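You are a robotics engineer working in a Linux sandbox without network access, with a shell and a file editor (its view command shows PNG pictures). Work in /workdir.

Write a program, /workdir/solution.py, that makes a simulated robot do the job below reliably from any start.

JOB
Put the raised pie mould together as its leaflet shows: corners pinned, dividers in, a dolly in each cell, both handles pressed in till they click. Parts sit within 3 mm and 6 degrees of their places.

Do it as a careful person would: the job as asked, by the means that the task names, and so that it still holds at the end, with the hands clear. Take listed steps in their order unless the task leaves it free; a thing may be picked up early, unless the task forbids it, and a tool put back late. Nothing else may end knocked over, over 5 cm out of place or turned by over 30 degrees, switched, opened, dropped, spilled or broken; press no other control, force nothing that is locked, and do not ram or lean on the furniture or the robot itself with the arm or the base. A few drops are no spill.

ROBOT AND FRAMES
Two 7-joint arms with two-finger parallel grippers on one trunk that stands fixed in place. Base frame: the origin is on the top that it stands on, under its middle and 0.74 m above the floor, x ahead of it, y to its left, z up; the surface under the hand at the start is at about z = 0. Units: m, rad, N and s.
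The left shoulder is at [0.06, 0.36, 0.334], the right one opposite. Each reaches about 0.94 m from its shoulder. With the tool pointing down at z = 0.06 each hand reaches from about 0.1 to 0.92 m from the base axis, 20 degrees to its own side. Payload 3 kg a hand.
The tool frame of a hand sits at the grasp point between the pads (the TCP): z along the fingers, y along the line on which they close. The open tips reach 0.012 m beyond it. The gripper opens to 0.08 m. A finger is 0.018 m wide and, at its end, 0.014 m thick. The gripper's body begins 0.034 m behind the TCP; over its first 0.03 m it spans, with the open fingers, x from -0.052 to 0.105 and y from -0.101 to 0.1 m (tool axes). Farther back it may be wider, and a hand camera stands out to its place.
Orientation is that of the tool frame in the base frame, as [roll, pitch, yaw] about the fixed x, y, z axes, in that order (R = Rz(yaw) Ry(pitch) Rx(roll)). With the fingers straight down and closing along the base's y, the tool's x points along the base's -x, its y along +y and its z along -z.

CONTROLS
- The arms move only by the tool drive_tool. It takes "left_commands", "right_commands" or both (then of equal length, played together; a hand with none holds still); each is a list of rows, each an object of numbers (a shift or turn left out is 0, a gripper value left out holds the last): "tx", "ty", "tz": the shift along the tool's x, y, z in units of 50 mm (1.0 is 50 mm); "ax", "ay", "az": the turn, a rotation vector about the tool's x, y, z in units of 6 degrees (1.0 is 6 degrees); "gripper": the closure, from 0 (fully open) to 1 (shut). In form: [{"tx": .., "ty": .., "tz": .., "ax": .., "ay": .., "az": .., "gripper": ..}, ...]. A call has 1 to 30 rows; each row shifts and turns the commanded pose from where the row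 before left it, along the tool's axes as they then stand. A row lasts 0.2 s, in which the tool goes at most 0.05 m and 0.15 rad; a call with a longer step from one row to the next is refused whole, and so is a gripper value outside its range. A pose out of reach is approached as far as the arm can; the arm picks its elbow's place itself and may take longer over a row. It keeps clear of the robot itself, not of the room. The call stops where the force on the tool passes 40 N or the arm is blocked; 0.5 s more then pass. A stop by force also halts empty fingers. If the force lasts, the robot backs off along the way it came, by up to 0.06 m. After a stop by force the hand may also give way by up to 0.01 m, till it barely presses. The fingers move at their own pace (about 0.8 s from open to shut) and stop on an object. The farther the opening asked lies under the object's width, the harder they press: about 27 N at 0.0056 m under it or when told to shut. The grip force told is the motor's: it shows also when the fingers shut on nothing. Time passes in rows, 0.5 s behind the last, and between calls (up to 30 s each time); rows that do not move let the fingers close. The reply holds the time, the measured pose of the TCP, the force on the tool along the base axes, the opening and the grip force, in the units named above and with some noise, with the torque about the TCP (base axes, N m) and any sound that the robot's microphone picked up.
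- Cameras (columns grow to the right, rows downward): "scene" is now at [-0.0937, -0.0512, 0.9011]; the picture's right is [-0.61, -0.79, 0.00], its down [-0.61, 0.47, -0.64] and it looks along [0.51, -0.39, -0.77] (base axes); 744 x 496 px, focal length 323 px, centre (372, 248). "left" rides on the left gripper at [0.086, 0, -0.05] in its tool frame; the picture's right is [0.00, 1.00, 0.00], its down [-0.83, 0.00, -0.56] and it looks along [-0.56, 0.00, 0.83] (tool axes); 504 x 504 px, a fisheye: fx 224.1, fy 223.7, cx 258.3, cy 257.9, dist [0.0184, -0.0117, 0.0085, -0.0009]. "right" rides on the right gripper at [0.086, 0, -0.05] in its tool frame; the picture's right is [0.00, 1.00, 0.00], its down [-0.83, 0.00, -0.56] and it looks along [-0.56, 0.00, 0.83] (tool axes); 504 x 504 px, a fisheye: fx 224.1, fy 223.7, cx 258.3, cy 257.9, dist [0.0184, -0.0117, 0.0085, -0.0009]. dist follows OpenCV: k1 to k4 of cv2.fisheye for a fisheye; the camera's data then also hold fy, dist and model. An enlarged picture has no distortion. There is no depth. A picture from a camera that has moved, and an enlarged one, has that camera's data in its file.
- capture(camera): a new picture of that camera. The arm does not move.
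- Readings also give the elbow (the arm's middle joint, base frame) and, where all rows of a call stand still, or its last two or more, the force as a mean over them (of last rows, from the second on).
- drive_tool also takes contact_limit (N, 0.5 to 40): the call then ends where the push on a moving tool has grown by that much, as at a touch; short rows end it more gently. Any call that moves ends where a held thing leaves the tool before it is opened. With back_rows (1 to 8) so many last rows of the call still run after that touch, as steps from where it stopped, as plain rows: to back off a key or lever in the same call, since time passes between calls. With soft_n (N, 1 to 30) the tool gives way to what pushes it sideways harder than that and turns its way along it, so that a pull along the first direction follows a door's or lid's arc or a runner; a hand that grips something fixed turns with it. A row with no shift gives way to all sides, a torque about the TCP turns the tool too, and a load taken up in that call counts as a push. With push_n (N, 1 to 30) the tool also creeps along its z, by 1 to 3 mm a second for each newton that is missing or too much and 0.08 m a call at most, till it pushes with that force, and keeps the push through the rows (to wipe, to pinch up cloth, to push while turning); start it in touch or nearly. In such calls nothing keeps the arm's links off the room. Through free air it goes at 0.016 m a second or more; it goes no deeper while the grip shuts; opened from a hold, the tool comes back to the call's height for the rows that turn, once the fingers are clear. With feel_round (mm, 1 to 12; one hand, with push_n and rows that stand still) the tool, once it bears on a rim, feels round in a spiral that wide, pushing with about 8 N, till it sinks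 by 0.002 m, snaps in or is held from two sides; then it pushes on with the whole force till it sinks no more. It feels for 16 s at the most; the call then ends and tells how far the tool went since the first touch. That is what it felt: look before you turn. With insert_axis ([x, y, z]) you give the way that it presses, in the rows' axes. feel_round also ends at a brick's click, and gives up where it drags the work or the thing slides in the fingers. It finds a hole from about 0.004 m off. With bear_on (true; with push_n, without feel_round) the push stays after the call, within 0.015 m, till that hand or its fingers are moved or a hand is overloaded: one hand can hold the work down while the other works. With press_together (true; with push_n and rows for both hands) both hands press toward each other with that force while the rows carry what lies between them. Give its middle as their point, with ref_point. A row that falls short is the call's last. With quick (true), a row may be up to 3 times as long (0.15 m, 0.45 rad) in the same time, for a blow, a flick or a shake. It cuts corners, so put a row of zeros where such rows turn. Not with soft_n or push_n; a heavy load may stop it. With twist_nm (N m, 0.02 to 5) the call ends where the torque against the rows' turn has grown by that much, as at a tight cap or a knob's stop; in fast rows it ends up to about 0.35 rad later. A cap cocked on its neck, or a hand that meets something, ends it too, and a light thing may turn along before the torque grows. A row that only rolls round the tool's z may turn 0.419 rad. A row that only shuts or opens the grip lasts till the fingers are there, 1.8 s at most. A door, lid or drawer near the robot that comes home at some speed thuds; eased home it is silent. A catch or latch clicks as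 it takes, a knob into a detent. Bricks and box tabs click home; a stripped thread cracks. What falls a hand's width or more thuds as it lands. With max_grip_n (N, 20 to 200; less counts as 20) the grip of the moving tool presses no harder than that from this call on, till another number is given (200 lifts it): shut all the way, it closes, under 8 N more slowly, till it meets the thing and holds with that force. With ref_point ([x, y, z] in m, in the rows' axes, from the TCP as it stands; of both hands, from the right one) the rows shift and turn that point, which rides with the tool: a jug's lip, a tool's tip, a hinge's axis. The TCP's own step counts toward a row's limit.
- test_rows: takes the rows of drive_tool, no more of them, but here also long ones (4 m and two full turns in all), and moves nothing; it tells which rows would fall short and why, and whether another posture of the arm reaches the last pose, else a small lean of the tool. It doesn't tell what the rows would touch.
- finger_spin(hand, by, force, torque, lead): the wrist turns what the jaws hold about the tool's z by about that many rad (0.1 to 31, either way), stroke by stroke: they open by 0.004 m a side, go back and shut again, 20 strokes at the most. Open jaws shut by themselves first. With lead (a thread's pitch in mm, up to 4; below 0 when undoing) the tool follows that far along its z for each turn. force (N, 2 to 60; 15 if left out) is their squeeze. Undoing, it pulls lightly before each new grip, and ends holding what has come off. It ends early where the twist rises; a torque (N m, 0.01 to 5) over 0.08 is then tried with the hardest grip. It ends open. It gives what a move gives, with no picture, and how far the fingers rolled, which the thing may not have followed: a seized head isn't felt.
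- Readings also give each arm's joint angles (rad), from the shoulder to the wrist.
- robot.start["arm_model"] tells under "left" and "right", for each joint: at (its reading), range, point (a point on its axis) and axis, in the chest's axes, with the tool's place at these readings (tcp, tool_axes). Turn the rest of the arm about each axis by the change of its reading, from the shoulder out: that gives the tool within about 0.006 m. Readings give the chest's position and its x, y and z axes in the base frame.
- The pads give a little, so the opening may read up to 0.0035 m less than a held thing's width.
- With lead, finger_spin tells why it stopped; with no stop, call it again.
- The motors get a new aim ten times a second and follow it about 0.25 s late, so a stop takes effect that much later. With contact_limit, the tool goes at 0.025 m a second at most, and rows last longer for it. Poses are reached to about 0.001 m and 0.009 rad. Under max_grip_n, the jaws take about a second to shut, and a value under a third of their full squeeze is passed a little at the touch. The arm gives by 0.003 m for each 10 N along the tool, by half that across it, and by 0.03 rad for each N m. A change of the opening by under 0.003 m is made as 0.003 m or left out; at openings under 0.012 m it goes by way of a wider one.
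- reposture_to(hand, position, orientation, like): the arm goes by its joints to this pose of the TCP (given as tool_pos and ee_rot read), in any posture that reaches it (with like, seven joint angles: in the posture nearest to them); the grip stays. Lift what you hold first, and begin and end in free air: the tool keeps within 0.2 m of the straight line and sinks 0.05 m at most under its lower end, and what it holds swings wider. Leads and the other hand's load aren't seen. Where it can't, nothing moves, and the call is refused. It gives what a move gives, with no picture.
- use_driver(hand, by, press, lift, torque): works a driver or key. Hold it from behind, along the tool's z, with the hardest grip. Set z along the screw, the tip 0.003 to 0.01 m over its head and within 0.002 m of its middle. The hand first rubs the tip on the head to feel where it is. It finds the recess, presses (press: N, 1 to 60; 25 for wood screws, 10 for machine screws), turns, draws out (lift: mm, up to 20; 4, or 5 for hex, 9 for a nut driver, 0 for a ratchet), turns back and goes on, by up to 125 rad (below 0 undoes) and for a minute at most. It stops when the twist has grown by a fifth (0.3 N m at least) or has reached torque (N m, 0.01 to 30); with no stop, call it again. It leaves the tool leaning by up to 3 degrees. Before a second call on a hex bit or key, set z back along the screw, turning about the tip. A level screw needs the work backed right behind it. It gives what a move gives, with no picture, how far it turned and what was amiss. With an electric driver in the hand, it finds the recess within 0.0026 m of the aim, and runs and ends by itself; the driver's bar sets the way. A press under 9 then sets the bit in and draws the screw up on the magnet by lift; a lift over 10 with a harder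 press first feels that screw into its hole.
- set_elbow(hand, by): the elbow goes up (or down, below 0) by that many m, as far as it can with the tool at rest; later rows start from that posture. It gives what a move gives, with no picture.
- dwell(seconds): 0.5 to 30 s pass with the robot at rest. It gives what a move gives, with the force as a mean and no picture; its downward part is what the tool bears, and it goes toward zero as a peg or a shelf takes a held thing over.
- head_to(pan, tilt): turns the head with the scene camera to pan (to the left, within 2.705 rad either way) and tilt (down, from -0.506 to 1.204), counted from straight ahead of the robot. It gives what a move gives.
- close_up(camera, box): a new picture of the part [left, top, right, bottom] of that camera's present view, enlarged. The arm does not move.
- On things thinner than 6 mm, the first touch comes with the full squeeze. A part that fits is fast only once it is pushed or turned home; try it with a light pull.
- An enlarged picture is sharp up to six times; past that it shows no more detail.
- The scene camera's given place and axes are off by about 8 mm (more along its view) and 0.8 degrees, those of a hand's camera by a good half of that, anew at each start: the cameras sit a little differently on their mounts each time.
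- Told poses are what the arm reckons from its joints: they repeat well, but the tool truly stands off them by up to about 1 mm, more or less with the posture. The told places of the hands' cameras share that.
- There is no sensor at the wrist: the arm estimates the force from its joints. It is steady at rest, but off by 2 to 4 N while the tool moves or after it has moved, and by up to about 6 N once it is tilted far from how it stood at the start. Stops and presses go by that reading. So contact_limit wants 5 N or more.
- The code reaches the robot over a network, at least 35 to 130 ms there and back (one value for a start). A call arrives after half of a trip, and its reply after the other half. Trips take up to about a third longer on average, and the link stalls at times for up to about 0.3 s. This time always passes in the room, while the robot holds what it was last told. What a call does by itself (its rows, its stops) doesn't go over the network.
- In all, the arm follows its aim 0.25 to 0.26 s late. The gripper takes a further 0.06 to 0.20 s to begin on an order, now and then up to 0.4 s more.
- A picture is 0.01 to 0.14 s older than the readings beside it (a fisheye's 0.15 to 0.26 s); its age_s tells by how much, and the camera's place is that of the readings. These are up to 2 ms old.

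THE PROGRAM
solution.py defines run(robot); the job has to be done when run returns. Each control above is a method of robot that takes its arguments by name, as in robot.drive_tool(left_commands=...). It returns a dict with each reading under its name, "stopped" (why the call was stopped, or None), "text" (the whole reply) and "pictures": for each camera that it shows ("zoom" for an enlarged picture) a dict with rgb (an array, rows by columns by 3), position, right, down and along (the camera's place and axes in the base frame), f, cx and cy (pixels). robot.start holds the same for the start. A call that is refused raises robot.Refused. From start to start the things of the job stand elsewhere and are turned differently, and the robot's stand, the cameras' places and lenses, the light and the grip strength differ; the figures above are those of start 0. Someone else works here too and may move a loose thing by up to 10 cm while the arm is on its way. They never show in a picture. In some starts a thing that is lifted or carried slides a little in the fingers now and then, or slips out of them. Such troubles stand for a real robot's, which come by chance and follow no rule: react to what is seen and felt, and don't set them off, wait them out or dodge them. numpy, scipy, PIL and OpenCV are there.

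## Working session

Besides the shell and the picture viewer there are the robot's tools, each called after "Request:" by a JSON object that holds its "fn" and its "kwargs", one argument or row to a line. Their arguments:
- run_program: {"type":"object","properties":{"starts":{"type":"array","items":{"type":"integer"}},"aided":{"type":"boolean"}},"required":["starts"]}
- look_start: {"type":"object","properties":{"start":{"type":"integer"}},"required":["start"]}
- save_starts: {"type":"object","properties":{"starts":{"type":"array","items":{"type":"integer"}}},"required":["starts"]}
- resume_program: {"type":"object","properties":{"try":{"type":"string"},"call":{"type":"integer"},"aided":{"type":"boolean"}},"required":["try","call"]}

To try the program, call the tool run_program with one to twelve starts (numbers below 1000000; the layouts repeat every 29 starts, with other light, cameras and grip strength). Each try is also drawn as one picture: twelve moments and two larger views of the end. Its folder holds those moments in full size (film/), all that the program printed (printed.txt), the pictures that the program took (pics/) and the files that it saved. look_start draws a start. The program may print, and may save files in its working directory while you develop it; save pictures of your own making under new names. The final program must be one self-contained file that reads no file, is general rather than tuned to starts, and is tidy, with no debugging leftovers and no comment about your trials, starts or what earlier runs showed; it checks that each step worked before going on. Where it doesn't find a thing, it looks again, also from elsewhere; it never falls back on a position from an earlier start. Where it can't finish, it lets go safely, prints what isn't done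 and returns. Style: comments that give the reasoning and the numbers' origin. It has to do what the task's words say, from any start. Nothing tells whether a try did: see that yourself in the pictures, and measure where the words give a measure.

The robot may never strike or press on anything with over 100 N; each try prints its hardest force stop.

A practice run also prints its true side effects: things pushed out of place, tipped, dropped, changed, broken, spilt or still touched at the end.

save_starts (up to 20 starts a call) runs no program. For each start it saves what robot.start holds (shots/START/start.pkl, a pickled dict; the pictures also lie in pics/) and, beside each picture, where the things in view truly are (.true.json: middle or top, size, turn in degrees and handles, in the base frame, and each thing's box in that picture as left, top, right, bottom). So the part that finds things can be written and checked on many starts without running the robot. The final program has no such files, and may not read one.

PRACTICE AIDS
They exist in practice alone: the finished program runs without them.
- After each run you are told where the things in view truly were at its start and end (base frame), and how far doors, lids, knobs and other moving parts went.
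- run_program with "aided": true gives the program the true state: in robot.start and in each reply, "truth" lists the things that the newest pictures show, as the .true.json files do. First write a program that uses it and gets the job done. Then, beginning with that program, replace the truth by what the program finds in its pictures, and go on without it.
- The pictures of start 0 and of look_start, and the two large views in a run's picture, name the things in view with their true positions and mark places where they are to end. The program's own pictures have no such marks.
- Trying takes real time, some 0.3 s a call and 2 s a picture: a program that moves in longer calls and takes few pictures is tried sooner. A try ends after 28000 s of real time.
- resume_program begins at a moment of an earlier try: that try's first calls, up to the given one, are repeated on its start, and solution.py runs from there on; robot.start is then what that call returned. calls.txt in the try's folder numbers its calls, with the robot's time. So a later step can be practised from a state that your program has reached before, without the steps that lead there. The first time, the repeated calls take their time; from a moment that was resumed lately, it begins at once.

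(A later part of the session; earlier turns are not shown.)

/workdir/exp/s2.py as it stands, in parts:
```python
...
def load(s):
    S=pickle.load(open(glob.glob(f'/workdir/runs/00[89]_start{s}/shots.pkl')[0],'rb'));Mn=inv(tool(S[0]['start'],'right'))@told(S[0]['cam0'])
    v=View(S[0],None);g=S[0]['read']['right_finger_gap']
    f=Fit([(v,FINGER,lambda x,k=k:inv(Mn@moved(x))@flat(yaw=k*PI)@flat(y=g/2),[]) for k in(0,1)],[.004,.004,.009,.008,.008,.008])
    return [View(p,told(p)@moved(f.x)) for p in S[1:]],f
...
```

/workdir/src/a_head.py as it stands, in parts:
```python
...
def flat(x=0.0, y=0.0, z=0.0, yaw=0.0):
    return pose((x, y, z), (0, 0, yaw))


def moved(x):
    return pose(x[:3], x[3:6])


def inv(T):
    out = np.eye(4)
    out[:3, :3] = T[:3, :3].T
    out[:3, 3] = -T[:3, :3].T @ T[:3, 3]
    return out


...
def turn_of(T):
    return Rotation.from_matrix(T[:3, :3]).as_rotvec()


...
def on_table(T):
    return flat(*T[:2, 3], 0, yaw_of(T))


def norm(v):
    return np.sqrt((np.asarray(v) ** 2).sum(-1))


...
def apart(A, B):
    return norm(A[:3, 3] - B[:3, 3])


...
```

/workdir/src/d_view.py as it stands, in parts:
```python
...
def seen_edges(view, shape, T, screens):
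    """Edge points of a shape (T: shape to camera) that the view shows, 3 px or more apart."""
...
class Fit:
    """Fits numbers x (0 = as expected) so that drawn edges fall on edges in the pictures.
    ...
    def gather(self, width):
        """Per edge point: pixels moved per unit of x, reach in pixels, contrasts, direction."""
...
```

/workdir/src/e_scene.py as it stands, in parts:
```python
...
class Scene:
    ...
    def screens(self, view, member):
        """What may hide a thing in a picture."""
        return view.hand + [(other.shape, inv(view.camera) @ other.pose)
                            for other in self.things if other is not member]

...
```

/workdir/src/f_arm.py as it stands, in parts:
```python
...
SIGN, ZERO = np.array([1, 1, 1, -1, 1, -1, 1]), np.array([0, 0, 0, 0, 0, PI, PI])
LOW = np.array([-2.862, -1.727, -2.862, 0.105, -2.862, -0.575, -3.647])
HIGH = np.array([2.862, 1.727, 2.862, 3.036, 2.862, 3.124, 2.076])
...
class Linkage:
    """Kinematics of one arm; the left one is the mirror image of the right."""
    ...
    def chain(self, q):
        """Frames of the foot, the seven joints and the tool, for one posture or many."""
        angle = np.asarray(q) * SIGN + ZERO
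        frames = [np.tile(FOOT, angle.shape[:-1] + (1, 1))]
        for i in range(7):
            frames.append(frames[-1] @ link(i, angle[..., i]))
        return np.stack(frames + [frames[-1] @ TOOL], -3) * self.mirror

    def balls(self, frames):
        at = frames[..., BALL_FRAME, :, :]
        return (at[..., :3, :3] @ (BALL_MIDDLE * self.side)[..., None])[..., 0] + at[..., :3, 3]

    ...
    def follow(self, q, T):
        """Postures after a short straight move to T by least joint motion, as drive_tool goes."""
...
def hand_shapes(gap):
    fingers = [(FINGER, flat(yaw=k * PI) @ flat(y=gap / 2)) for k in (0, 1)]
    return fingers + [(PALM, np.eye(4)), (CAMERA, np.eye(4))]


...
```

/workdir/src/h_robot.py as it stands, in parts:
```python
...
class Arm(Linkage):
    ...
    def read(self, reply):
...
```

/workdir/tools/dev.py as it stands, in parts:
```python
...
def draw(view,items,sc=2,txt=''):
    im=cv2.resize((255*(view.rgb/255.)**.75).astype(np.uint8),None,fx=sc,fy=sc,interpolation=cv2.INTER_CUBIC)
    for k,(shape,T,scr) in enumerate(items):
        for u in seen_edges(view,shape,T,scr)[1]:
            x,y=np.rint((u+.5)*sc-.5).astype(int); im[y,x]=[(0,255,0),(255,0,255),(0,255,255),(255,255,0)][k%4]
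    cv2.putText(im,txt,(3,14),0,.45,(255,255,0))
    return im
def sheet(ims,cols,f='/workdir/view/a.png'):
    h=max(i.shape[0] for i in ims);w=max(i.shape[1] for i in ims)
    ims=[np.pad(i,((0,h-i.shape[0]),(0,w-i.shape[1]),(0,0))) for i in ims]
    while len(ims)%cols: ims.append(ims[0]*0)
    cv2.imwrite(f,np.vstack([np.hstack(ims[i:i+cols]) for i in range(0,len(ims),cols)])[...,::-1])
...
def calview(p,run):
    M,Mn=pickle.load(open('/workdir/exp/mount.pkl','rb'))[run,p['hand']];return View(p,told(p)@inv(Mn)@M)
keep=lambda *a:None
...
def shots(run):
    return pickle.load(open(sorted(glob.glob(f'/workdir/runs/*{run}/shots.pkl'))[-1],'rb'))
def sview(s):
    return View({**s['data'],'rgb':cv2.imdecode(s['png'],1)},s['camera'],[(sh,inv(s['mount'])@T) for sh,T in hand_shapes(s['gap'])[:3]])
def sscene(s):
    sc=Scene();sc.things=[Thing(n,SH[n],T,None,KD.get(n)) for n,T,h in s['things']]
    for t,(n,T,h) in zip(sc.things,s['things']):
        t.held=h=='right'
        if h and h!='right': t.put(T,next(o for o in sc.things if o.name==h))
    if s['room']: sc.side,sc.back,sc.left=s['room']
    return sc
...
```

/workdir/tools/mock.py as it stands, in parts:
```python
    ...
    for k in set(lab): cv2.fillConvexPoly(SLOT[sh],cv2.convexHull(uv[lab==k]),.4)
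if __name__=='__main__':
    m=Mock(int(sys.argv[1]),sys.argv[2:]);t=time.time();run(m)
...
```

```bash
cd /workdir && cat > exp/k3.py <<'E'
exec(open('/workdir/tools/dev.py').read())
note=lambda *a:None
A=Linkage('right')
def jac(q):
    F=A.chain(q);ax=F[1:8,:3,2]*SIGN[:,None];return np.c_[np.cross(ax,F[8,:3,3]-F[1:8,:3,3]),ax*.3].T
rows=[]
for f in sorted(glob.glob('/workdir/runs/%s_*/shots.pkl'%sys.argv[1])):
    S=pickle.load(open(f,'rb'))
    for n,(a,b) in enumerate(zip(S,S[1:])):
        d=(b['tool']-a['tool'])[:3,3]
        if norm(d[:2])<.008 and norm(turn_of(inv(a['tool'])@b['tool']))<.06 and n>7:
            q=a['q'][None]
            for t in np.linspace(0,1,6)[1:]: q=A.follow(q,flat(*d*(t-1))@b['tool'])
            q=q[0];u,s,v=np.linalg.svd(jac(q));N=v[6];N=N*np.sign(N@((LOW+HIGH)/2-q))
            e=norm(A.balls(A.chain(q))-A.balls(A.chain(b['q']))).max()
            rows.append((e*1000,N@(b['q']-q),N@((LOW+HIGH)/2-q),s[5],np.hypot(np.sin(q[1]),np.cos(q[2])),d[2],*q))
R=np.array(rows);print(len(R),np.percentile(R[:,0],[50,90,99]))
print(R[np.argsort(-R[:,0])[:25]].round(2))
print(np.corrcoef(np.clip(R[:,1],-.1,.1),R[:,2])[0,1],np.median(R[:,1]),np.percentile(R[:,3],[1,5,25,50]))
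E
OMP_NUM_THREADS=1 python exp/k3.py '01[56]'
```

```text
732 [ 1.359  4.664 22.443]
[[297.43  -0.1    0.95   0.11   0.75   0.08  -0.48  -0.57   1.03   2.76   0.62   1.29  -0.11]
 [ 95.89   0.07   1.5    0.03   0.24  -0.01  -1.31   0.1    1.79   2.82   0.12   0.8    0.31]
 [ 44.2    0.82   0.34   0.04   1.01   0.05  -0.43  -0.12  -0.02   2.73  -2.81  -0.36  -0.88]
 [ 27.34   0.12   1.39   0.13   1.02  -0.09  -1.59  -1.47   1.81   2.9    1.71   1.22   0.35]
 [ 26.67  -0.54   0.2    0.04   0.95   0.    -0.27   0.14  -0.36   2.84  -2.45  -0.34  -2.78]
 [ 25.42  -0.15   0.88   0.12   0.83   0.1   -0.85  -0.62   0.93   2.86   0.86   0.96   0.62]
 [ 23.73   0.49   0.29   0.04   1.01  -0.    -0.58   0.14  -0.02   2.82  -2.56  -0.32  -2.64]
 [ 23.03   0.42   0.3    0.04   0.92   0.05  -0.91  -0.14   0.43   2.74  -2.71  -0.4   -1.  ]
 [ 21.13   0.13   0.6    0.05   0.34  -0.01  -0.56  -0.34   1.49   2.85   0.84   0.65   0.04]
 [ 19.13   0.1    0.76   0.05   0.34   0.01  -0.85  -0.34   1.5    2.84   0.77   1.06  -0.04]
 [ 16.6    0.18   1.19   0.01   0.81  -0.01  -1.19   0.1    0.64   2.77  -2.59  -0.15  -1.22]
 [ 15.81  -0.07   1.69   0.13   0.99   0.09  -1.47  -1.22   1.24   2.85   1.29   1.6    0.46]
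 [ 15.61   0.28   0.36   0.04   0.93   0.05  -0.91  -0.13   0.4    2.74  -2.68  -0.4   -1.05]
 [ 14.58   0.09   0.7    0.06   0.38  -0.04  -1.27  -0.36   1.44   2.79   0.96   0.69   0.56]
 [ 14.12  -0.15   1.3    0.1    0.77   0.08   1.58  -0.34  -0.8    2.8   -0.76   0.55  -1.84]
 [ 14.06  -0.09   0.16   0.02   0.13  -0.1   -1.46  -0.13   1.61   2.88   0.86   0.43   0.59]
 [ 13.8    0.23   1.42   0.04   1.02  -0.04  -0.55   0.23   0.09   2.59   2.74  -0.29  -1.78]
 [ 13.39   0.25   0.23   0.02   0.97  -0.01  -0.1    0.07   0.25   2.88  -2.25  -0.25  -2.29]
 [ 12.86   0.2    2.79   0.01   0.98   0.01  -1.59   0.11  -0.24   2.87  -2.36  -0.16   1.36]
 [ 12.82  -0.08   1.25   0.11   0.75   0.09  -0.31  -0.66   1.13   2.82   0.57   0.86  -1.41]
 [ 12.68  -0.06   0.24   0.13   0.79   0.09   0.56   0.84  -1.84   2.71   0.82   1.14  -0.92]
 [ 12.61   0.07   0.99   0.11   0.76   0.08  -0.51  -0.63   1.07   2.76   0.66   1.31  -0.13]
 [ 12.54   0.15   2.02   0.08   0.55  -0.03   2.44  -0.49  -1.87   2.57   2.52  -0.34  -0.54]
 [ 11.21  -0.05   1.64   0.13   0.98   0.09  -1.45  -1.18   1.23   2.85   1.28   1.55   0.49]
 [ 11.19  -0.13   1.19   0.1    0.82   0.08   1.49  -0.31  -0.71   2.81  -0.7    0.51  -1.88]]
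0.14022712257666037 0.011323582107782938 [0.013 0.029 0.078 0.112]
```

```bash
cd /workdir && cat > exp/b1.py <<'E'
# bundle: true mount per run from board edges
exec(open('/workdir/tools/dev.py').read())
note=lambda *a:None
def info(fit):
    J,reach,c,run=fit.gather(0);l,m,r=c[:,:-2],c[:,1:-1],c[:,2:]
    merit=((m>l)&(m>=r))*m**2/(m**2+.035**2);tap=np.arange(1,40)-20+np.clip((r-l)/np.maximum(2*(2*m-l-r),1e-9),-1,1)
    wh=tap*reach[:,None]/20;near=merit*np.exp(-.5*wh**2);k=near.argmax(1);i=np.arange(len(J));w=near[i,k]
    return (J.T*w)@J,(J.T*w)@wh[i,k]
def ad(T):
    return np.stack([np.r_[(D:=inv(T)@moved(d)@T)[:3,3],turn_of(D)]/1e-6 for d in 1e-6*np.eye(6)],1)
def bundle(run):
    S=shots(run);M=S[-1]['mount'];obs=[];P0={}
    for n,s in enumerate(S):
        if n<6 or len(s['things'])<10 or n+1==len(S): continue
        s=dict(s,camera=s['camera']@inv(s['mount'])@M,mount=M);v=sview(s);sc=sscene(s)
        for t in sc.things:
            if t.name in('base','rack','block') and apart(t.pose,v.camera)<.36:
                T=inv(v.camera)@on_table(t.pose);scr=sc.screens(v,t)
                if len(seen_edges(v,t.shape,T,scr)[0])<150: continue
                f=Fit([(v,t.shape,lambda x:T@moved(x),scr)],np.r_[1.5,1.5,1.5,6,6,6]*.001)
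                if f.support<.6: continue
                key=next((k for k in P0 if k[0]==t.name and apart(P0[k],t.pose)<.003 and t.name!='base'),(t.name,n if t.name!='base' else 0))
                P0.setdefault(key,on_table(t.pose))
                if apart(P0[key],t.pose)>.003: continue
                T=T@moved(f.x);f.sights=[(v,t.shape,lambda x:T@moved(x),scr)];f.x*=0;H,g=info(f)
                obs.append((n,key,v.camera,T,H,g,v.fisheye))
    keys=list(P0);views=sorted({o[0] for o in obs});N=6*(1+len(keys)+len(views))
    sig=np.r_[[.01]*3,[.03]*3,np.tile([.01,.01,.0005,.0005,.0005,.03],len(keys)),np.tile([.0006]*3+[.002]*3,len(views))]
    A=np.diag(sig**-2.);b=np.zeros(N)
    for n,key,C,T,H,g,_ in obs:
        D=inv(C@T)@P0[key];e=np.r_[D[:3,3],turn_of(D)];J=np.zeros((6,N))
        J[:,:6]=-ad(T);k=6+6*keys.index(key);J[:,k:k+6]=np.eye(6);k=6+6*len(keys)+6*views.index(n);J[:,k:k+6]=-ad(M@T)
        A+=J.T@H@J;b+=J.T@(g-H@e)
    x=np.linalg.solve(A,b);sd=np.sqrt(np.diag(np.linalg.inv(A)))
    V=x[6+6*len(keys):].reshape(-1,6)
    print(run,len(views),'mount err',(x[:6]*1000).round(1),'sd',(sd[:6]*1000).round(1),'view rms',(V.std(0)*1000).round(1),flush=True)
    return M@moved(x[:6])
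if __name__=='__main__':
    for run in sys.argv[1:]: pickle.dump(bundle(run),open(glob.glob(f'/workdir/runs/*{run}')[-1]+'/mount.pkl','wb'))
E
export OMP_NUM_THREADS=1; python exp/b1.py 015_start{34,41,52} 016_start{40,42,43} > /tmp/a.txt & python exp/b1.py 016_start{46,49,50,53,55,81}; wait; cat /tmp/a.txt
```

```text
016_start46 45 mount err [-0.9 -0.6 -0.9 -1.3  2.  -4.4] sd [0.2 0.2 0.3 0.6 0.6 1.4] view rms [0.3 0.3 0.4 0.9 1.1 1.4]
016_start49 38 mount err [ 0.1 -0.2 -1.1 -2.3 -1.3  2.9] sd [0.2 0.2 0.2 0.5 0.6 1.1] view rms [0.4 0.4 0.7 1.8 1.7 2.8]
016_start50 37 mount err [ 1.1  0.3  0.6  1.  -2.5  4.6] sd [0.2 0.2 0.3 0.5 0.6 1.1] view rms [0.5 0.4 0.6 1.6 1.9 1.6]
016_start53 24 mount err [ 0.7 -0.9 -0.7 -2.  -3.2  5.1] sd [0.2 0.2 0.3 0.6 0.8 1.7] view rms [0.4 0.4 0.4 1.7 2.  1.8]
016_start55 58 mount err [ 0.5  0.5 -0.   1.1 -0.4  0.3] sd [0.2 0.2 0.3 0.5 0.7 1.2] view rms [0.3 0.3 0.4 1.2 1.4 2. ]
016_start81 70 mount err [ 0.3  0.3 -0.2  1.5  0.1 -1.6] sd [0.1 0.2 0.2 0.4 0.5 0.8] view rms [0.3 0.3 0.4 1.9 1.4 1.2]
015_start34 63 mount err [ 0.7  0.3 -1.3 -0.6 -3.8 -0. ] sd [0.1 0.1 0.2 0.4 0.5 0.7] view rms [0.7 0.8 0.5 2.  1.5 2.4]
015_start41 27 mount err [ 0.1  0.8 -0.9  2.8 -1.2  1.5] sd [0.2 0.2 0.3 0.6 0.8 1.5] view rms [0.4 0.4 0.4 1.2 1.1 2. ]
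015_start52 38 mount err [ 1.1  0.9 -0.2  3.1 -5.3  7.9] sd [0.2 0.2 0.3 0.5 0.6 1.1] view rms [0.3 0.4 0.4 1.4 1.1 1.4]
016_start40 28 mount err [ -1.1  -0.6   0.7   0.8   5.  -22.3] sd [0.2 0.2 0.2 0.6 0.8 1.4] view rms [0.4 0.4 0.4 1.9 1.5 2.9]
016_start42 37 mount err [-0.6  0.1 -0.6 -0.5  2.9 -4. ] sd [0.2 0.2 0.3 0.6 0.6 1.3] view rms [0.4 0.4 0.4 1.3 1.2 1.5]
016_start43 27 mount err [-0.7  0.4 -0.3  1.8  1.8 -7.3] sd [0.3 0.2 0.3 0.6 0.7 1.7] view rms [0.4 0.5 0.3 1.4 1.3 1.5]
```

```bash
cd /workdir && cat > /tmp/k.py <<'E'
exec(open('/workdir/tools/dev.py').read())
ims=[]
for run in ('016_start40','016_start81','016_start55','016_start37'):
    s=shots(run)[1]
    try: M=pickle.load(open(f'/workdir/runs/{run}/mount.pkl','rb'))
    except: M=s['told_mount']
    v=sview(s);ims.append(draw(v,[(sh,inv(M)@T,[]) for sh,T in hand_shapes(s['gap'])[:2]],2.2,run));print(s['gap'],v.rgb.shape,v.data['f'])
sheet(ims,1)
E
python /tmp/k.py; grep -h calibrate runs/016*/log.txt | sed 's/  */ /g' | cut -c1-150
```

```text
0.0399 (504, 504, 3) 302.6
0.04 (504, 504, 3) 302.6
0.04 (504, 504, 3) 301.5
0.0399 (504, 504, 3) 302.6
[2] calibrate [-7.3 -0.9 -7.3 0.1 0. 9.2 0. 0. 0. 0. ] 0.25740795596867644 [0.28 0.12]
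[2] calibrate [-1.3 -0.8 -1.9 0.5 0.5 -2.9 0. 0. 0. 0. ] 0.6084603647629467 [0.59 0.61]
[8] calibrate [ 0.8 0.7 -0.8 -4.1 0.1 20.3 0.6 1.4 0.9 -18.5] 0.719192532409806 [0.17 0.14 0.64 0.75 0.75]
[2] calibrate [-2.7 0.3 4.2 2.3 3.4 5.9 0. 0. 0. 0. ] 0.5850118521455826 [0.6 0.53]
[9] calibrate [ 0.2 -0.1 0.7 -5.4 -0.9 -0.3 2.8 0.9 -0.3 0.9] 0.7268129253495886 [0.54 0.45 0.73 0.67 0.61]
[2] calibrate [-3.7 -2.5 -4.2 3.8 -1. 2. 0. 0. 0. 0. ] 0.7118182543553522 [0.68 0.77]
[8] calibrate [ 0.6 0.3 -0.2 4.3 -4.1 5.3 1.9 0.6 0.3 -7.9] 0.7607517266049992 [0.63 0.55 0.62 0.82 0.79]
[2] calibrate [-1. 1.8 -0.2 2.2 -2.6 -5.5 0. 0. 0. 0. ] 0.5946064491603699 [0.65 0.44]
[9] calibrate [ 1.6 0.5 0.8 -2.3 -12.7 11.7 -1.8 1.6 -0.4 -15.6] 0.6793127855359765 [0.13 0.6 0.64 0.71 0.73]
[2] calibrate [-2. 7.3 4.1 4.9 -1.9 -8.2 0. 0. 0. 0. ] 0.5979811855138231 [0.58 0.59]
[9] calibrate [ -1.2 -0.4 -0.6 -3.7 3.4 -11.7 0.2 -1. 0.1 9.8] 0.7150339324345393 [0.5 0.17 0.77 0.7 0.51]
[2] calibrate [-0.9 0. -3.7 3.8 5.4 5.6 0. 0. 0. 0. ] 0.6391252881805188 [0.61 0.68]
[8] calibrate [ 1.6 -0.5 0.4 -8.3 -9.6 12.9 0. -2.9 -0. -16.9] 0.7376437019558008 [0.47 0.67 0.78 0.33 0.84]
[13] calibrate [ 0.1 -0. 0.1 -0.8 -0.7 0.8 0. 0. 0. 0. ] 0.6315799762634685 [0.61 0.65]
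[19] calibrate [ 0.2 -0. 0.8 -5. -1.6 -2.7 -1.3 -3.2 -0.5 1.6] 0.7910755102968898 [0.59 0.24 0.8 0.73 0.82]
[2] calibrate [-4.7 -3.2 12.1 4.3 -6.9 -3.4 0. 0. 0. 0. ] 0.614699716123012 [0.67 0.49]
[9] calibrate [-0.8 -0.5 -0.3 -4.7 1.7 -7.5 -1.4 2.3 0.8 8.8] 0.7392927296463382 [0.56 0.31 0.75 0.7 0.73]
[2] calibrate [-0.8 0.1 -9.7 2. 2.6 -3.9 0. 0. 0. 0. ] 0.5646705070271528 [0.55 0.6 ]
[8] calibrate [ -1.2 0.3 0.4 -7.1 9.6 -11. 1. -4.3 -0.3 13.6] 0.73588103253522 [0.16 0.16 0.79 0.7 0.69]
[2] calibrate [-3.3 -0.7 1.4 1.2 -1.3 -0.5 0. 0. 0. 0. ] 0.6603749173079391 [0.64 0.66]
[8] calibrate [-0.6 -0.5 0. -5.1 3.2 -3.2 -0.1 -1.6 -0.2 1. ] 0.6956262541698277 [0.63 0.53 0.58 0.71 0.74]
[2] calibrate [-1.7 6.5 -1.8 5.2 0.6 -0.1 0. 0. 0. 0. ] 0.6459594976830657 [0.67 0.55]
[8] calibrate [ 0. -0.5 0.2 -7.1 0.5 -0.4 -3.2 -0. -0.1 -0.6] 0.816834301258722 [0.6 0.65 0.74 0.78 0.79]
[2] calibrate [-5.1 3.6 -9.8 2.5 0.5 2.3 0. 0. 0. 0. ] 0.708978751049395 [0.68 0.78]
[8] calibrate [ 0.7 0. -0.1 0.4 -6.5 1.6 -0.5 -2.3 -0. -3.9] 0.7774858397113144 [0.66 0.78 0.75 0.74 0.73]
```

View /workdir/view/a.png

```text
read_image /workdir/view/a.png failed: ret.returncode=1, ret.stderr=b'convert: the picture is 1109x4436 pixels; each side may be at most 4096\n'
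```

```bash
cd /workdir && ls && wc -l src/* && cat src/a_head.py src/b_shape.py src/c_parts.py
```

```text
exp
pics
runs
shots
solution.py
src
start0
tools
view
  105 src/a_head.py
  103 src/b_shape.py
  203 src/c_parts.py
  147 src/d_view.py
  242 src/e_scene.py
  192 src/f_arm.py
  294 src/g_plan.py
   94 src/h_robot.py
  425 src/i_job.py
 1805 total
"""Put the raised pie mould together in the order of its leaflet.

The hand camera finds and measures every thing by fitting its drawn edges to the
pictures.  A small planner picks a grasp and an arm posture for each part, because the
kit lies close to the arm's own foot and to a wall.  Lengths are in metres, except in
the drawings of the parts, which are in millimetres.
"""
import collections
import copy
import functools
import itertools
import re

import cv2
import numpy as np
from scipy.linalg import eigvalsh
from scipy.ndimage import gaussian_filter, maximum_filter1d
from scipy.spatial import ConvexHull
from scipy.spatial.distance import cdist
from scipy.spatial.transform import Rotation

MM = 0.001
PI = np.pi
RNG = np.random.default_rng(0)


class Trouble(Exception):
    """A step did not work; the text says what was seen or felt."""


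# ----------------------------------------------------------------------------- poses

def pose(shift=(0, 0, 0), turn=(0, 0, 0)):
    """4 x 4 pose from a shift and a rotation vector."""
    T = np.eye(4)
    T[:3, :3] = cv2.Rodrigues(np.array(turn, float))[0]
    T[:3, 3] = shift
    return T


def flat(x=0.0, y=0.0, z=0.0, yaw=0.0):
    return pose((x, y, z), (0, 0, yaw))


def moved(x):
    return pose(x[:3], x[3:6])


def inv(T):
    out = np.eye(4)
    out[:3, :3] = T[:3, :3].T
    out[:3, 3] = -T[:3, :3].T @ T[:3, 3]
    return out


def apply(T, points):
    return points @ T[:3, :3].T + T[:3, 3]


def raised(T, by):
    return flat(z=by) @ T


def turn_of(T):
    return Rotation.from_matrix(T[:3, :3]).as_rotvec()


def yaw_of(T):
    return np.arctan2(T[1, 0], T[0, 0])


def tilt_of(T):
    return np.arccos(np.clip(T[2, 2], -1, 1))


def upright(T, height=0.0):
    """The pose without its tilt; the point at that height on its axis stays put."""
    return flat(*(T @ flat(z=height))[:3, 3], yaw_of(T)) @ flat(z=-height)


def on_table(T):
    return flat(*T[:2, 3], 0, yaw_of(T))


def norm(v):
    return np.sqrt((np.asarray(v) ** 2).sum(-1))


def unit(v):
    return v / np.maximum(norm(v), 1e-12)[..., None]


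def apart(A, B):
    return norm(A[:3, 3] - B[:3, 3])


def wrap(angle, period=2 * PI):
    return (angle + period / 2) % period - period / 2


def hand_down(yaw, lean=0.0):
    """Tool pointing down with its camera side heading to yaw; lean > 0 lifts the camera."""
    return flat(yaw=yaw) @ pose(turn=(PI, 0, 0)) @ pose(turn=(0, lean, 0))


# ---------------------------------------------------------------------------- shapes

class Shape:
    """A drawing of a thing: edges for the camera, convex solids for hiding and hitting."""

    STEP = 0.6  # mm between edge points; pictures thin them out to a few pixels

    def __init__(self):
        self.points = np.zeros((0, 3))
        self.along = np.zeros((0, 3))
        self.radius = np.zeros(0)  # not 0: the point lies on the axis of a rounded edge
        self.solids = []
        self.boxes = []

    def add(self, points, along, radius=0.0):
        self.points = np.vstack([self.points, points * MM])
        self.along = np.vstack([self.along, unit(along) + 0 * points])
        self.radius = np.r_[self.radius, np.full(len(points), radius * MM)]

    def line(self, a, b, radius=0.0):
        a, b = np.array(a, float), np.array(b, float)
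        n = int(norm(b - a) / self.STEP + 0.43)
        t = (np.arange(1, n - 1) + 0.5) / n
        for r in ((radius, -radius) if radius else (0,)):
            self.add(a + t[:, None] * (b - a), b - a, r)

    def loop(self, corners):
        for a, b in zip(corners, corners[1:] + corners[:1]):
            self.line(a, b)

    def frame(self, x, y, z, half_x, half_y):
        self.loop([(x + i * half_x, y + j * half_y, z)
                   for i, j in ((1, 1), (-1, 1), (-1, -1), (1, -1))])

    def ring(self, x, y, z, r):
        a = np.linspace(0, 2 * PI, int(2 * PI * r / self.STEP), endpoint=False)
        c, s = np.cos(a), np.sin(a)
        self.add(np.c_[x + r * c, y + r * s, z + 0 * a], np.c_[-s, c, 0 * a])

    def solid(self, corners):
        corners = np.array(corners, float) * MM
        self.solids.append(np.unique(ConvexHull(corners).equations.round(7), axis=0))
        self.boxes.append((corners.min(0), corners.max(0)))

    def block(self, xs, ys, zs):
        self.solid(list(itertools.product(xs, ys, zs)))

    def plate(self, half_outline, thickness):
        """Edges of a plate in the x-z plane, from the right half of its outline."""
        outline = half_outline + [(-x, z) for x, z in half_outline[::-1]]
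        for y in (-thickness / 2, thickness / 2):
            self.loop([(x, y, z) for x, z in outline])
        for x, z in outline:
            self.line((x, -thickness / 2, z), (x, thickness / 2, z))

    def slab(self, half_outline, thickness):
        self.solid([(i * x, j * thickness / 2, z)
                    for x, z in half_outline for i in (-1, 1) for j in (-1, 1)])

    def turned(self, x, profile):
        """A convex body of revolution about an upright axis, from its (radius, z) rims."""
        a = np.linspace(0, 2 * PI, 20, endpoint=False)
        for r, z in profile:
            self.ring(x, 0, z, r)
        for (r0, z0), (r1, z1) in zip(profile, profile[1:]):
            if r0 == r1:
                self.line((x, 0, z0), (x, 0, z1), r0)
        self.solid(np.vstack([np.c_[x + r * np.cos(a), r * np.sin(a), z + 0 * a]
                              for r, z in profile]))

    def rounded(self, half_x, half_y, z0, z1, r):
        """A box whose edges are rounded with radius r: only its outline shows."""
        core = np.array(list(itertools.product((r - half_x, half_x - r),
                                               (r - half_y, half_y - r), (z0 + r, z1 - r))))
        for a, b in itertools.combinations(core, 2):
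            if np.count_nonzero(a != b) == 1:
                self.line(a, b, r)
        ball = unit(np.array([d for d in itertools.product((0, 1, 2), repeat=3) if any(d)]))
        self.solid(np.vstack([c + r * ball * np.sign(c - core.mean(0)) for c in core]))

    def bounds(self):
        return np.min(self.boxes, (0, 1)), np.max(self.boxes, (0, 1))

    def corners(self):
        return np.array(list(itertools.product(*zip(*self.bounds()))))

    def hides(self, eye, points, grow):
        """Which lines from the eye to the points (own frame) pass through the solids."""
        hidden = np.zeros(len(points), bool)
        low, high = self.bounds()
        beside = norm(np.cross(unit(points - eye), (low + high) / 2 - eye))
        if np.all(beside > norm(high - low) / 2):
            return hidden
        for planes in self.solids:
            start = planes[:, :3] @ eye + planes[:, 3] - grow
            rate = (points - eye) @ planes[:, :3].T
            t = -start / np.where(abs(rate) < 1e-12, 1e-12, rate)
            enter = np.where(rate <= -1e-12, t, 0).max(1, initial=0)
            leave = np.where(rate > -1e-12, t, 1).min(1, initial=1)
            hidden |= enter < leave
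        return hidden



# -------------------------------------------------------------------------- drawings
# Sizes in mm, measured on the kit.  Each origin is the middle of the thing's underside.

def draw_board(half_x, half_y, height):
    s = Shape()
    s.block((-half_x, half_x), (-half_y, half_y), (0, height))
    for k in (-1, 1):  # the corners are rounded, so the lines stop short of them
        s.line((5 - half_x, k * half_y, height), (half_x - 5, k * half_y, height))
        s.line((k * half_x, 5 - half_y, height), (k * half_x, half_y - 5, height))
    return s


def draw_base():
    s = draw_board(135.7, 49.85, 14)
    for k in (-1, 1):
        s.frame(0, k * 32, 14, 61.3, 3.3)
        s.frame(k * 90, 0, 14, 3.3, 19.3)
        s.frame(k * 120, 0, 14, 5.3, 16.3)
        s.ring(k * 90, 32, 14, 4.1)
        s.ring(k * 90, -32, 14, 4.1)
    return s


def draw_rack():
    s = draw_board(100, 110, 18)
    for k in (-1, 1):
        s.frame(0, 60 + k * 30, 18, 60.5, 2.4)
        s.frame(k * 56, -30, 18, 18.5, 2.4)
        s.frame(k * 56, -90, 18, 30.4, 2.1)
    return s


def draw_block():
    s = draw_board(65, 65, 32)
    for k in (-1, 1):
        s.ring(k * 22.4, -2, 32, 2.9)
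        s.ring(k * 22.4, 43, 32, 2.9)
        s.frame(k * 41, -47, 32, 15.5, 4.6)
    return s


def draw_wall(outline, knuckle_x, knuckle_z):
    s = Shape()
    s.plate(outline, 4)
    s.slab(outline[:3], 4)
    s.slab(outline[3:], 4)
    for x in (-knuckle_x, knuckle_x):
        s.turned(x, [(7.2, z) for z in knuckle_z])
        s.ring(x, 0, knuckle_z[1], 4.45)  # the funnel that takes the pin
    return s


def draw_short_wall():
    outline = [(16.5, 0), (18, 1.5), (18, 8), (23.6, 8), (23.6, 65.1), (21.1, 67.6)]
    return draw_wall(outline, 32, (8, 35.9))


def draw_long_wall():
    s = draw_wall([(58.5, 0), (60, 1.5), (60, 8), (79.3, 8), (81.8, 10.5), (81.8, 68)],
                  90, (37, 67.3))
    for x in (-33.8, -26.2, 26.2, 33.8):  # ribs for the dividers, on the -y face only
        s.block((x - 1.5, x + 1.5), (-5, -2), (8, 65))
        for side in (-1.5, 1.5):
            s.line((x + side, -5, 8), (x + side, -5, 63))
    return s


def draw_divider():
    s = Shape()
    outline = [(27.2, 0), (29.2, 2), (29.2, 56), (16, 56), (12.9, 78)]
    s.plate(outline, 2.9)
    s.slab(outline[:3], 2.9)
    s.slab(outline[3:], 2.9)
    return s


def draw_pin():
    s = Shape()
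    s.turned(0, [(1.0, 0), (2.5, 3), (2.5, 67)])
    s.turned(0, [(7, 67), (7, 81), (5, 83)])
    return s


def draw_dolly():
    s = Shape()
    s.rounded(22.2, 22.2, 0.6, 51, 4.3)
    s.turned(0, [(8.85, 51), (8.85, 65.7)])
    s.turned(0, [(8.85, 65.7), (13.4, 71), (13.4, 83.7), (8.1, 89.5)])
    return s


def draw_handle():
    s = Shape()
    s.rounded(23.9, 7.9, 8, 38, 3.5)
    tab = [(13.5, 0), (15, 1.5), (15, 8)]
    s.plate(tab, 8)
    s.slab(tab, 8)
    return s


def draw_leaflet():
    """From the middle of its lower edge; the sheet leans back on a wedge."""
    s = Shape()
    s.solid([(x, y, z) for x in (-210, 210) for y, z in ((0, 0), (190, 0), (190, 268), (0, 2))])
    s.line((-210, 0, 2), (210, 0, 2))
    for x in (-210, 210):
        s.line((x, 0, 2), (x, 95, 135))
    return s


def draw_finger():
    """In the tool's frame, with its pad's face at y = 0."""
    s = Shape()
    s.block((-8.9, 8.9), (0, 14.3), (-5.2, 10.3))
    slant = np.linspace((8.9, 8.15, 15.5, -5.2), (10, 18.1, 26.6, -24), 3)
    for ends in (slant[:2], slant[1:]):
        s.solid([(k * x, y, z) for k in (-1, 1) for x, *ys, z in ends for y in ys])
    s.block((-10, 10), (11, 27), (-40, -25))
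    s.line((8.9, 1, 10.25), (8.9, 14.3, 10.25))
    s.line((8.9, 1, -5.2), (8.9, 9.4, -5.2))
    s.line((-8.9, 1, -5.2), (-8.9, 8.15, -5.2))
    s.line((8.9, 8.15, -5.2), (-8.9, 8.15, -5.2))
    s.line((8.9, 8.15, -5.2), (10, 18.1, -24))
    s.line((8.9, 15.5, -5.2), (10, 26.6, -24))
    for y in (9.4, 14.3):
        s.line((8.9, y, -5.2), (8.9, y, 10.25))
    return s


def draw_palm():
    s = Shape()
    for half, zs in ((21, (-46, -34)), (25, (-65, -46)), (32, (-118, -65))):
        s.block((-half, half), (-104, 104), zs)
    s.block((-52, -24), (-17, 17), (-83, -45))     # plug
    s.block((-32, 32), (-92, 92), (-158, -118))    # cable and wrist buttons
    return s


def draw_camera():
    s = Shape()
    s.block((74, 113), (-14, 14), (-86, -49))
    s.block((28, 80), (-7, 7), (-105, -70))        # bracket
    return s


BASE, RACK, BLOCK = draw_base(), draw_rack(), draw_block()
LEAFLET, LEAFLET_SLOPE = draw_leaflet(), np.arctan2(266, 190)
FINGER, PALM, CAMERA = draw_finger(), draw_palm(), draw_camera()


# A way to take a part.  floor: height on the part down to which the fingertips go.  width: between
# the pads.  heading: of the tool's x in degrees, None for any.  shift: along that heading.
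# slant: of the line on which the fingers close; with it, the tips go 4 mm beyond the floor.
Hold = collections.namedtuple("Hold", "floor width heading shift slant", defaults=(0, 0, 0))


class Kind:
    """A sort of part.

    turns:  in how many turns about the upright it fits its place; None for any
    gates:  heights above its place at which it has to meet a slot, a hole or a groove
    places: (x, y, z, yaw in degrees) on the base, from the leaflet's plan
    """

    def __init__(self, name, shape, holds, turns, gates, places):
        self.name, self.shape, self.holds, self.turns = name, shape, holds, turns
        self.gates = np.array(gates) * MM
        self.places = [in_mm(*place) for place in places]


def in_mm(x, y, z, yaw=0):
    return flat(x * MM, y * MM, z * MM, np.radians(yaw))


SHORT = Kind("short wall", draw_short_wall(), [Hold(47, 4)], 2, [8],
             [(90, 0, 6, 90), (-90, 0, 6, 90)])
LONG = Kind("long wall", draw_long_wall(), [Hold(48, 4)], 1, [32, 8],
            [(0, 32, 6, 0), (0, -32, 6, 180)])
PIN = Kind("pin", draw_pin(), [Hold(70, 14, None)], None, [67],
           [(x, y, 7) for x in (90, -90) for y in (32, -32)])
DIVIDER = Kind("divider", draw_divider(), [Hold(60, 3)], 2, [60],
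               [(30, 0, 14, 90), (-30, 0, 14, 90)])
# The knob's two cones face each other at 0.72 rad: held so, the hand fits into a corner.
DOLLY = Kind("dolly", draw_dolly(),
             [Hold(71, 27, None), Hold(78, 28, None, 0, 0.72), Hold(78, 28, None, 0, -0.72)],
             4, [78], [(0, 0, 14), (60, 0, 14), (-60, 0, 14)])
# Beside the short wall there is room only for fingers that hold a handle by its ends.
HANDLE = Kind("handle", draw_handle(),
              [Hold(22, 48, 90), Hold(24, 48, 90, 4), Hold(24, 48, 90, -4), Hold(20, 16)], 2, [8],
              [(120, 0, 6, 90), (-120, 0, 6, 90)])
ORDER = (SHORT, LONG, PIN, DIVIDER, DOLLY, HANDLE)

# The slots and holes of the two wooden holders in which the kit stands.
IN_RACK = ([(LONG, in_mm(0, y, 10)) for y in (30, 90)]
           + [(SHORT, in_mm(x, -30, 10)) for x in (-56, 56)]
           + [(DIVIDER, in_mm(x, -90, 9)) for x in (-56, 56)])
IN_BLOCK = ([(PIN, in_mm(x, y, 6)) for x in (-22.4, 22.4) for y in (-2, 43)]
            + [(HANDLE, in_mm(x, -47, 24)) for x in (-41, 41)])

TABLE = Shape()
TABLE.block((-2000, 2000), (-2000, 2000), (-100, 0))
```

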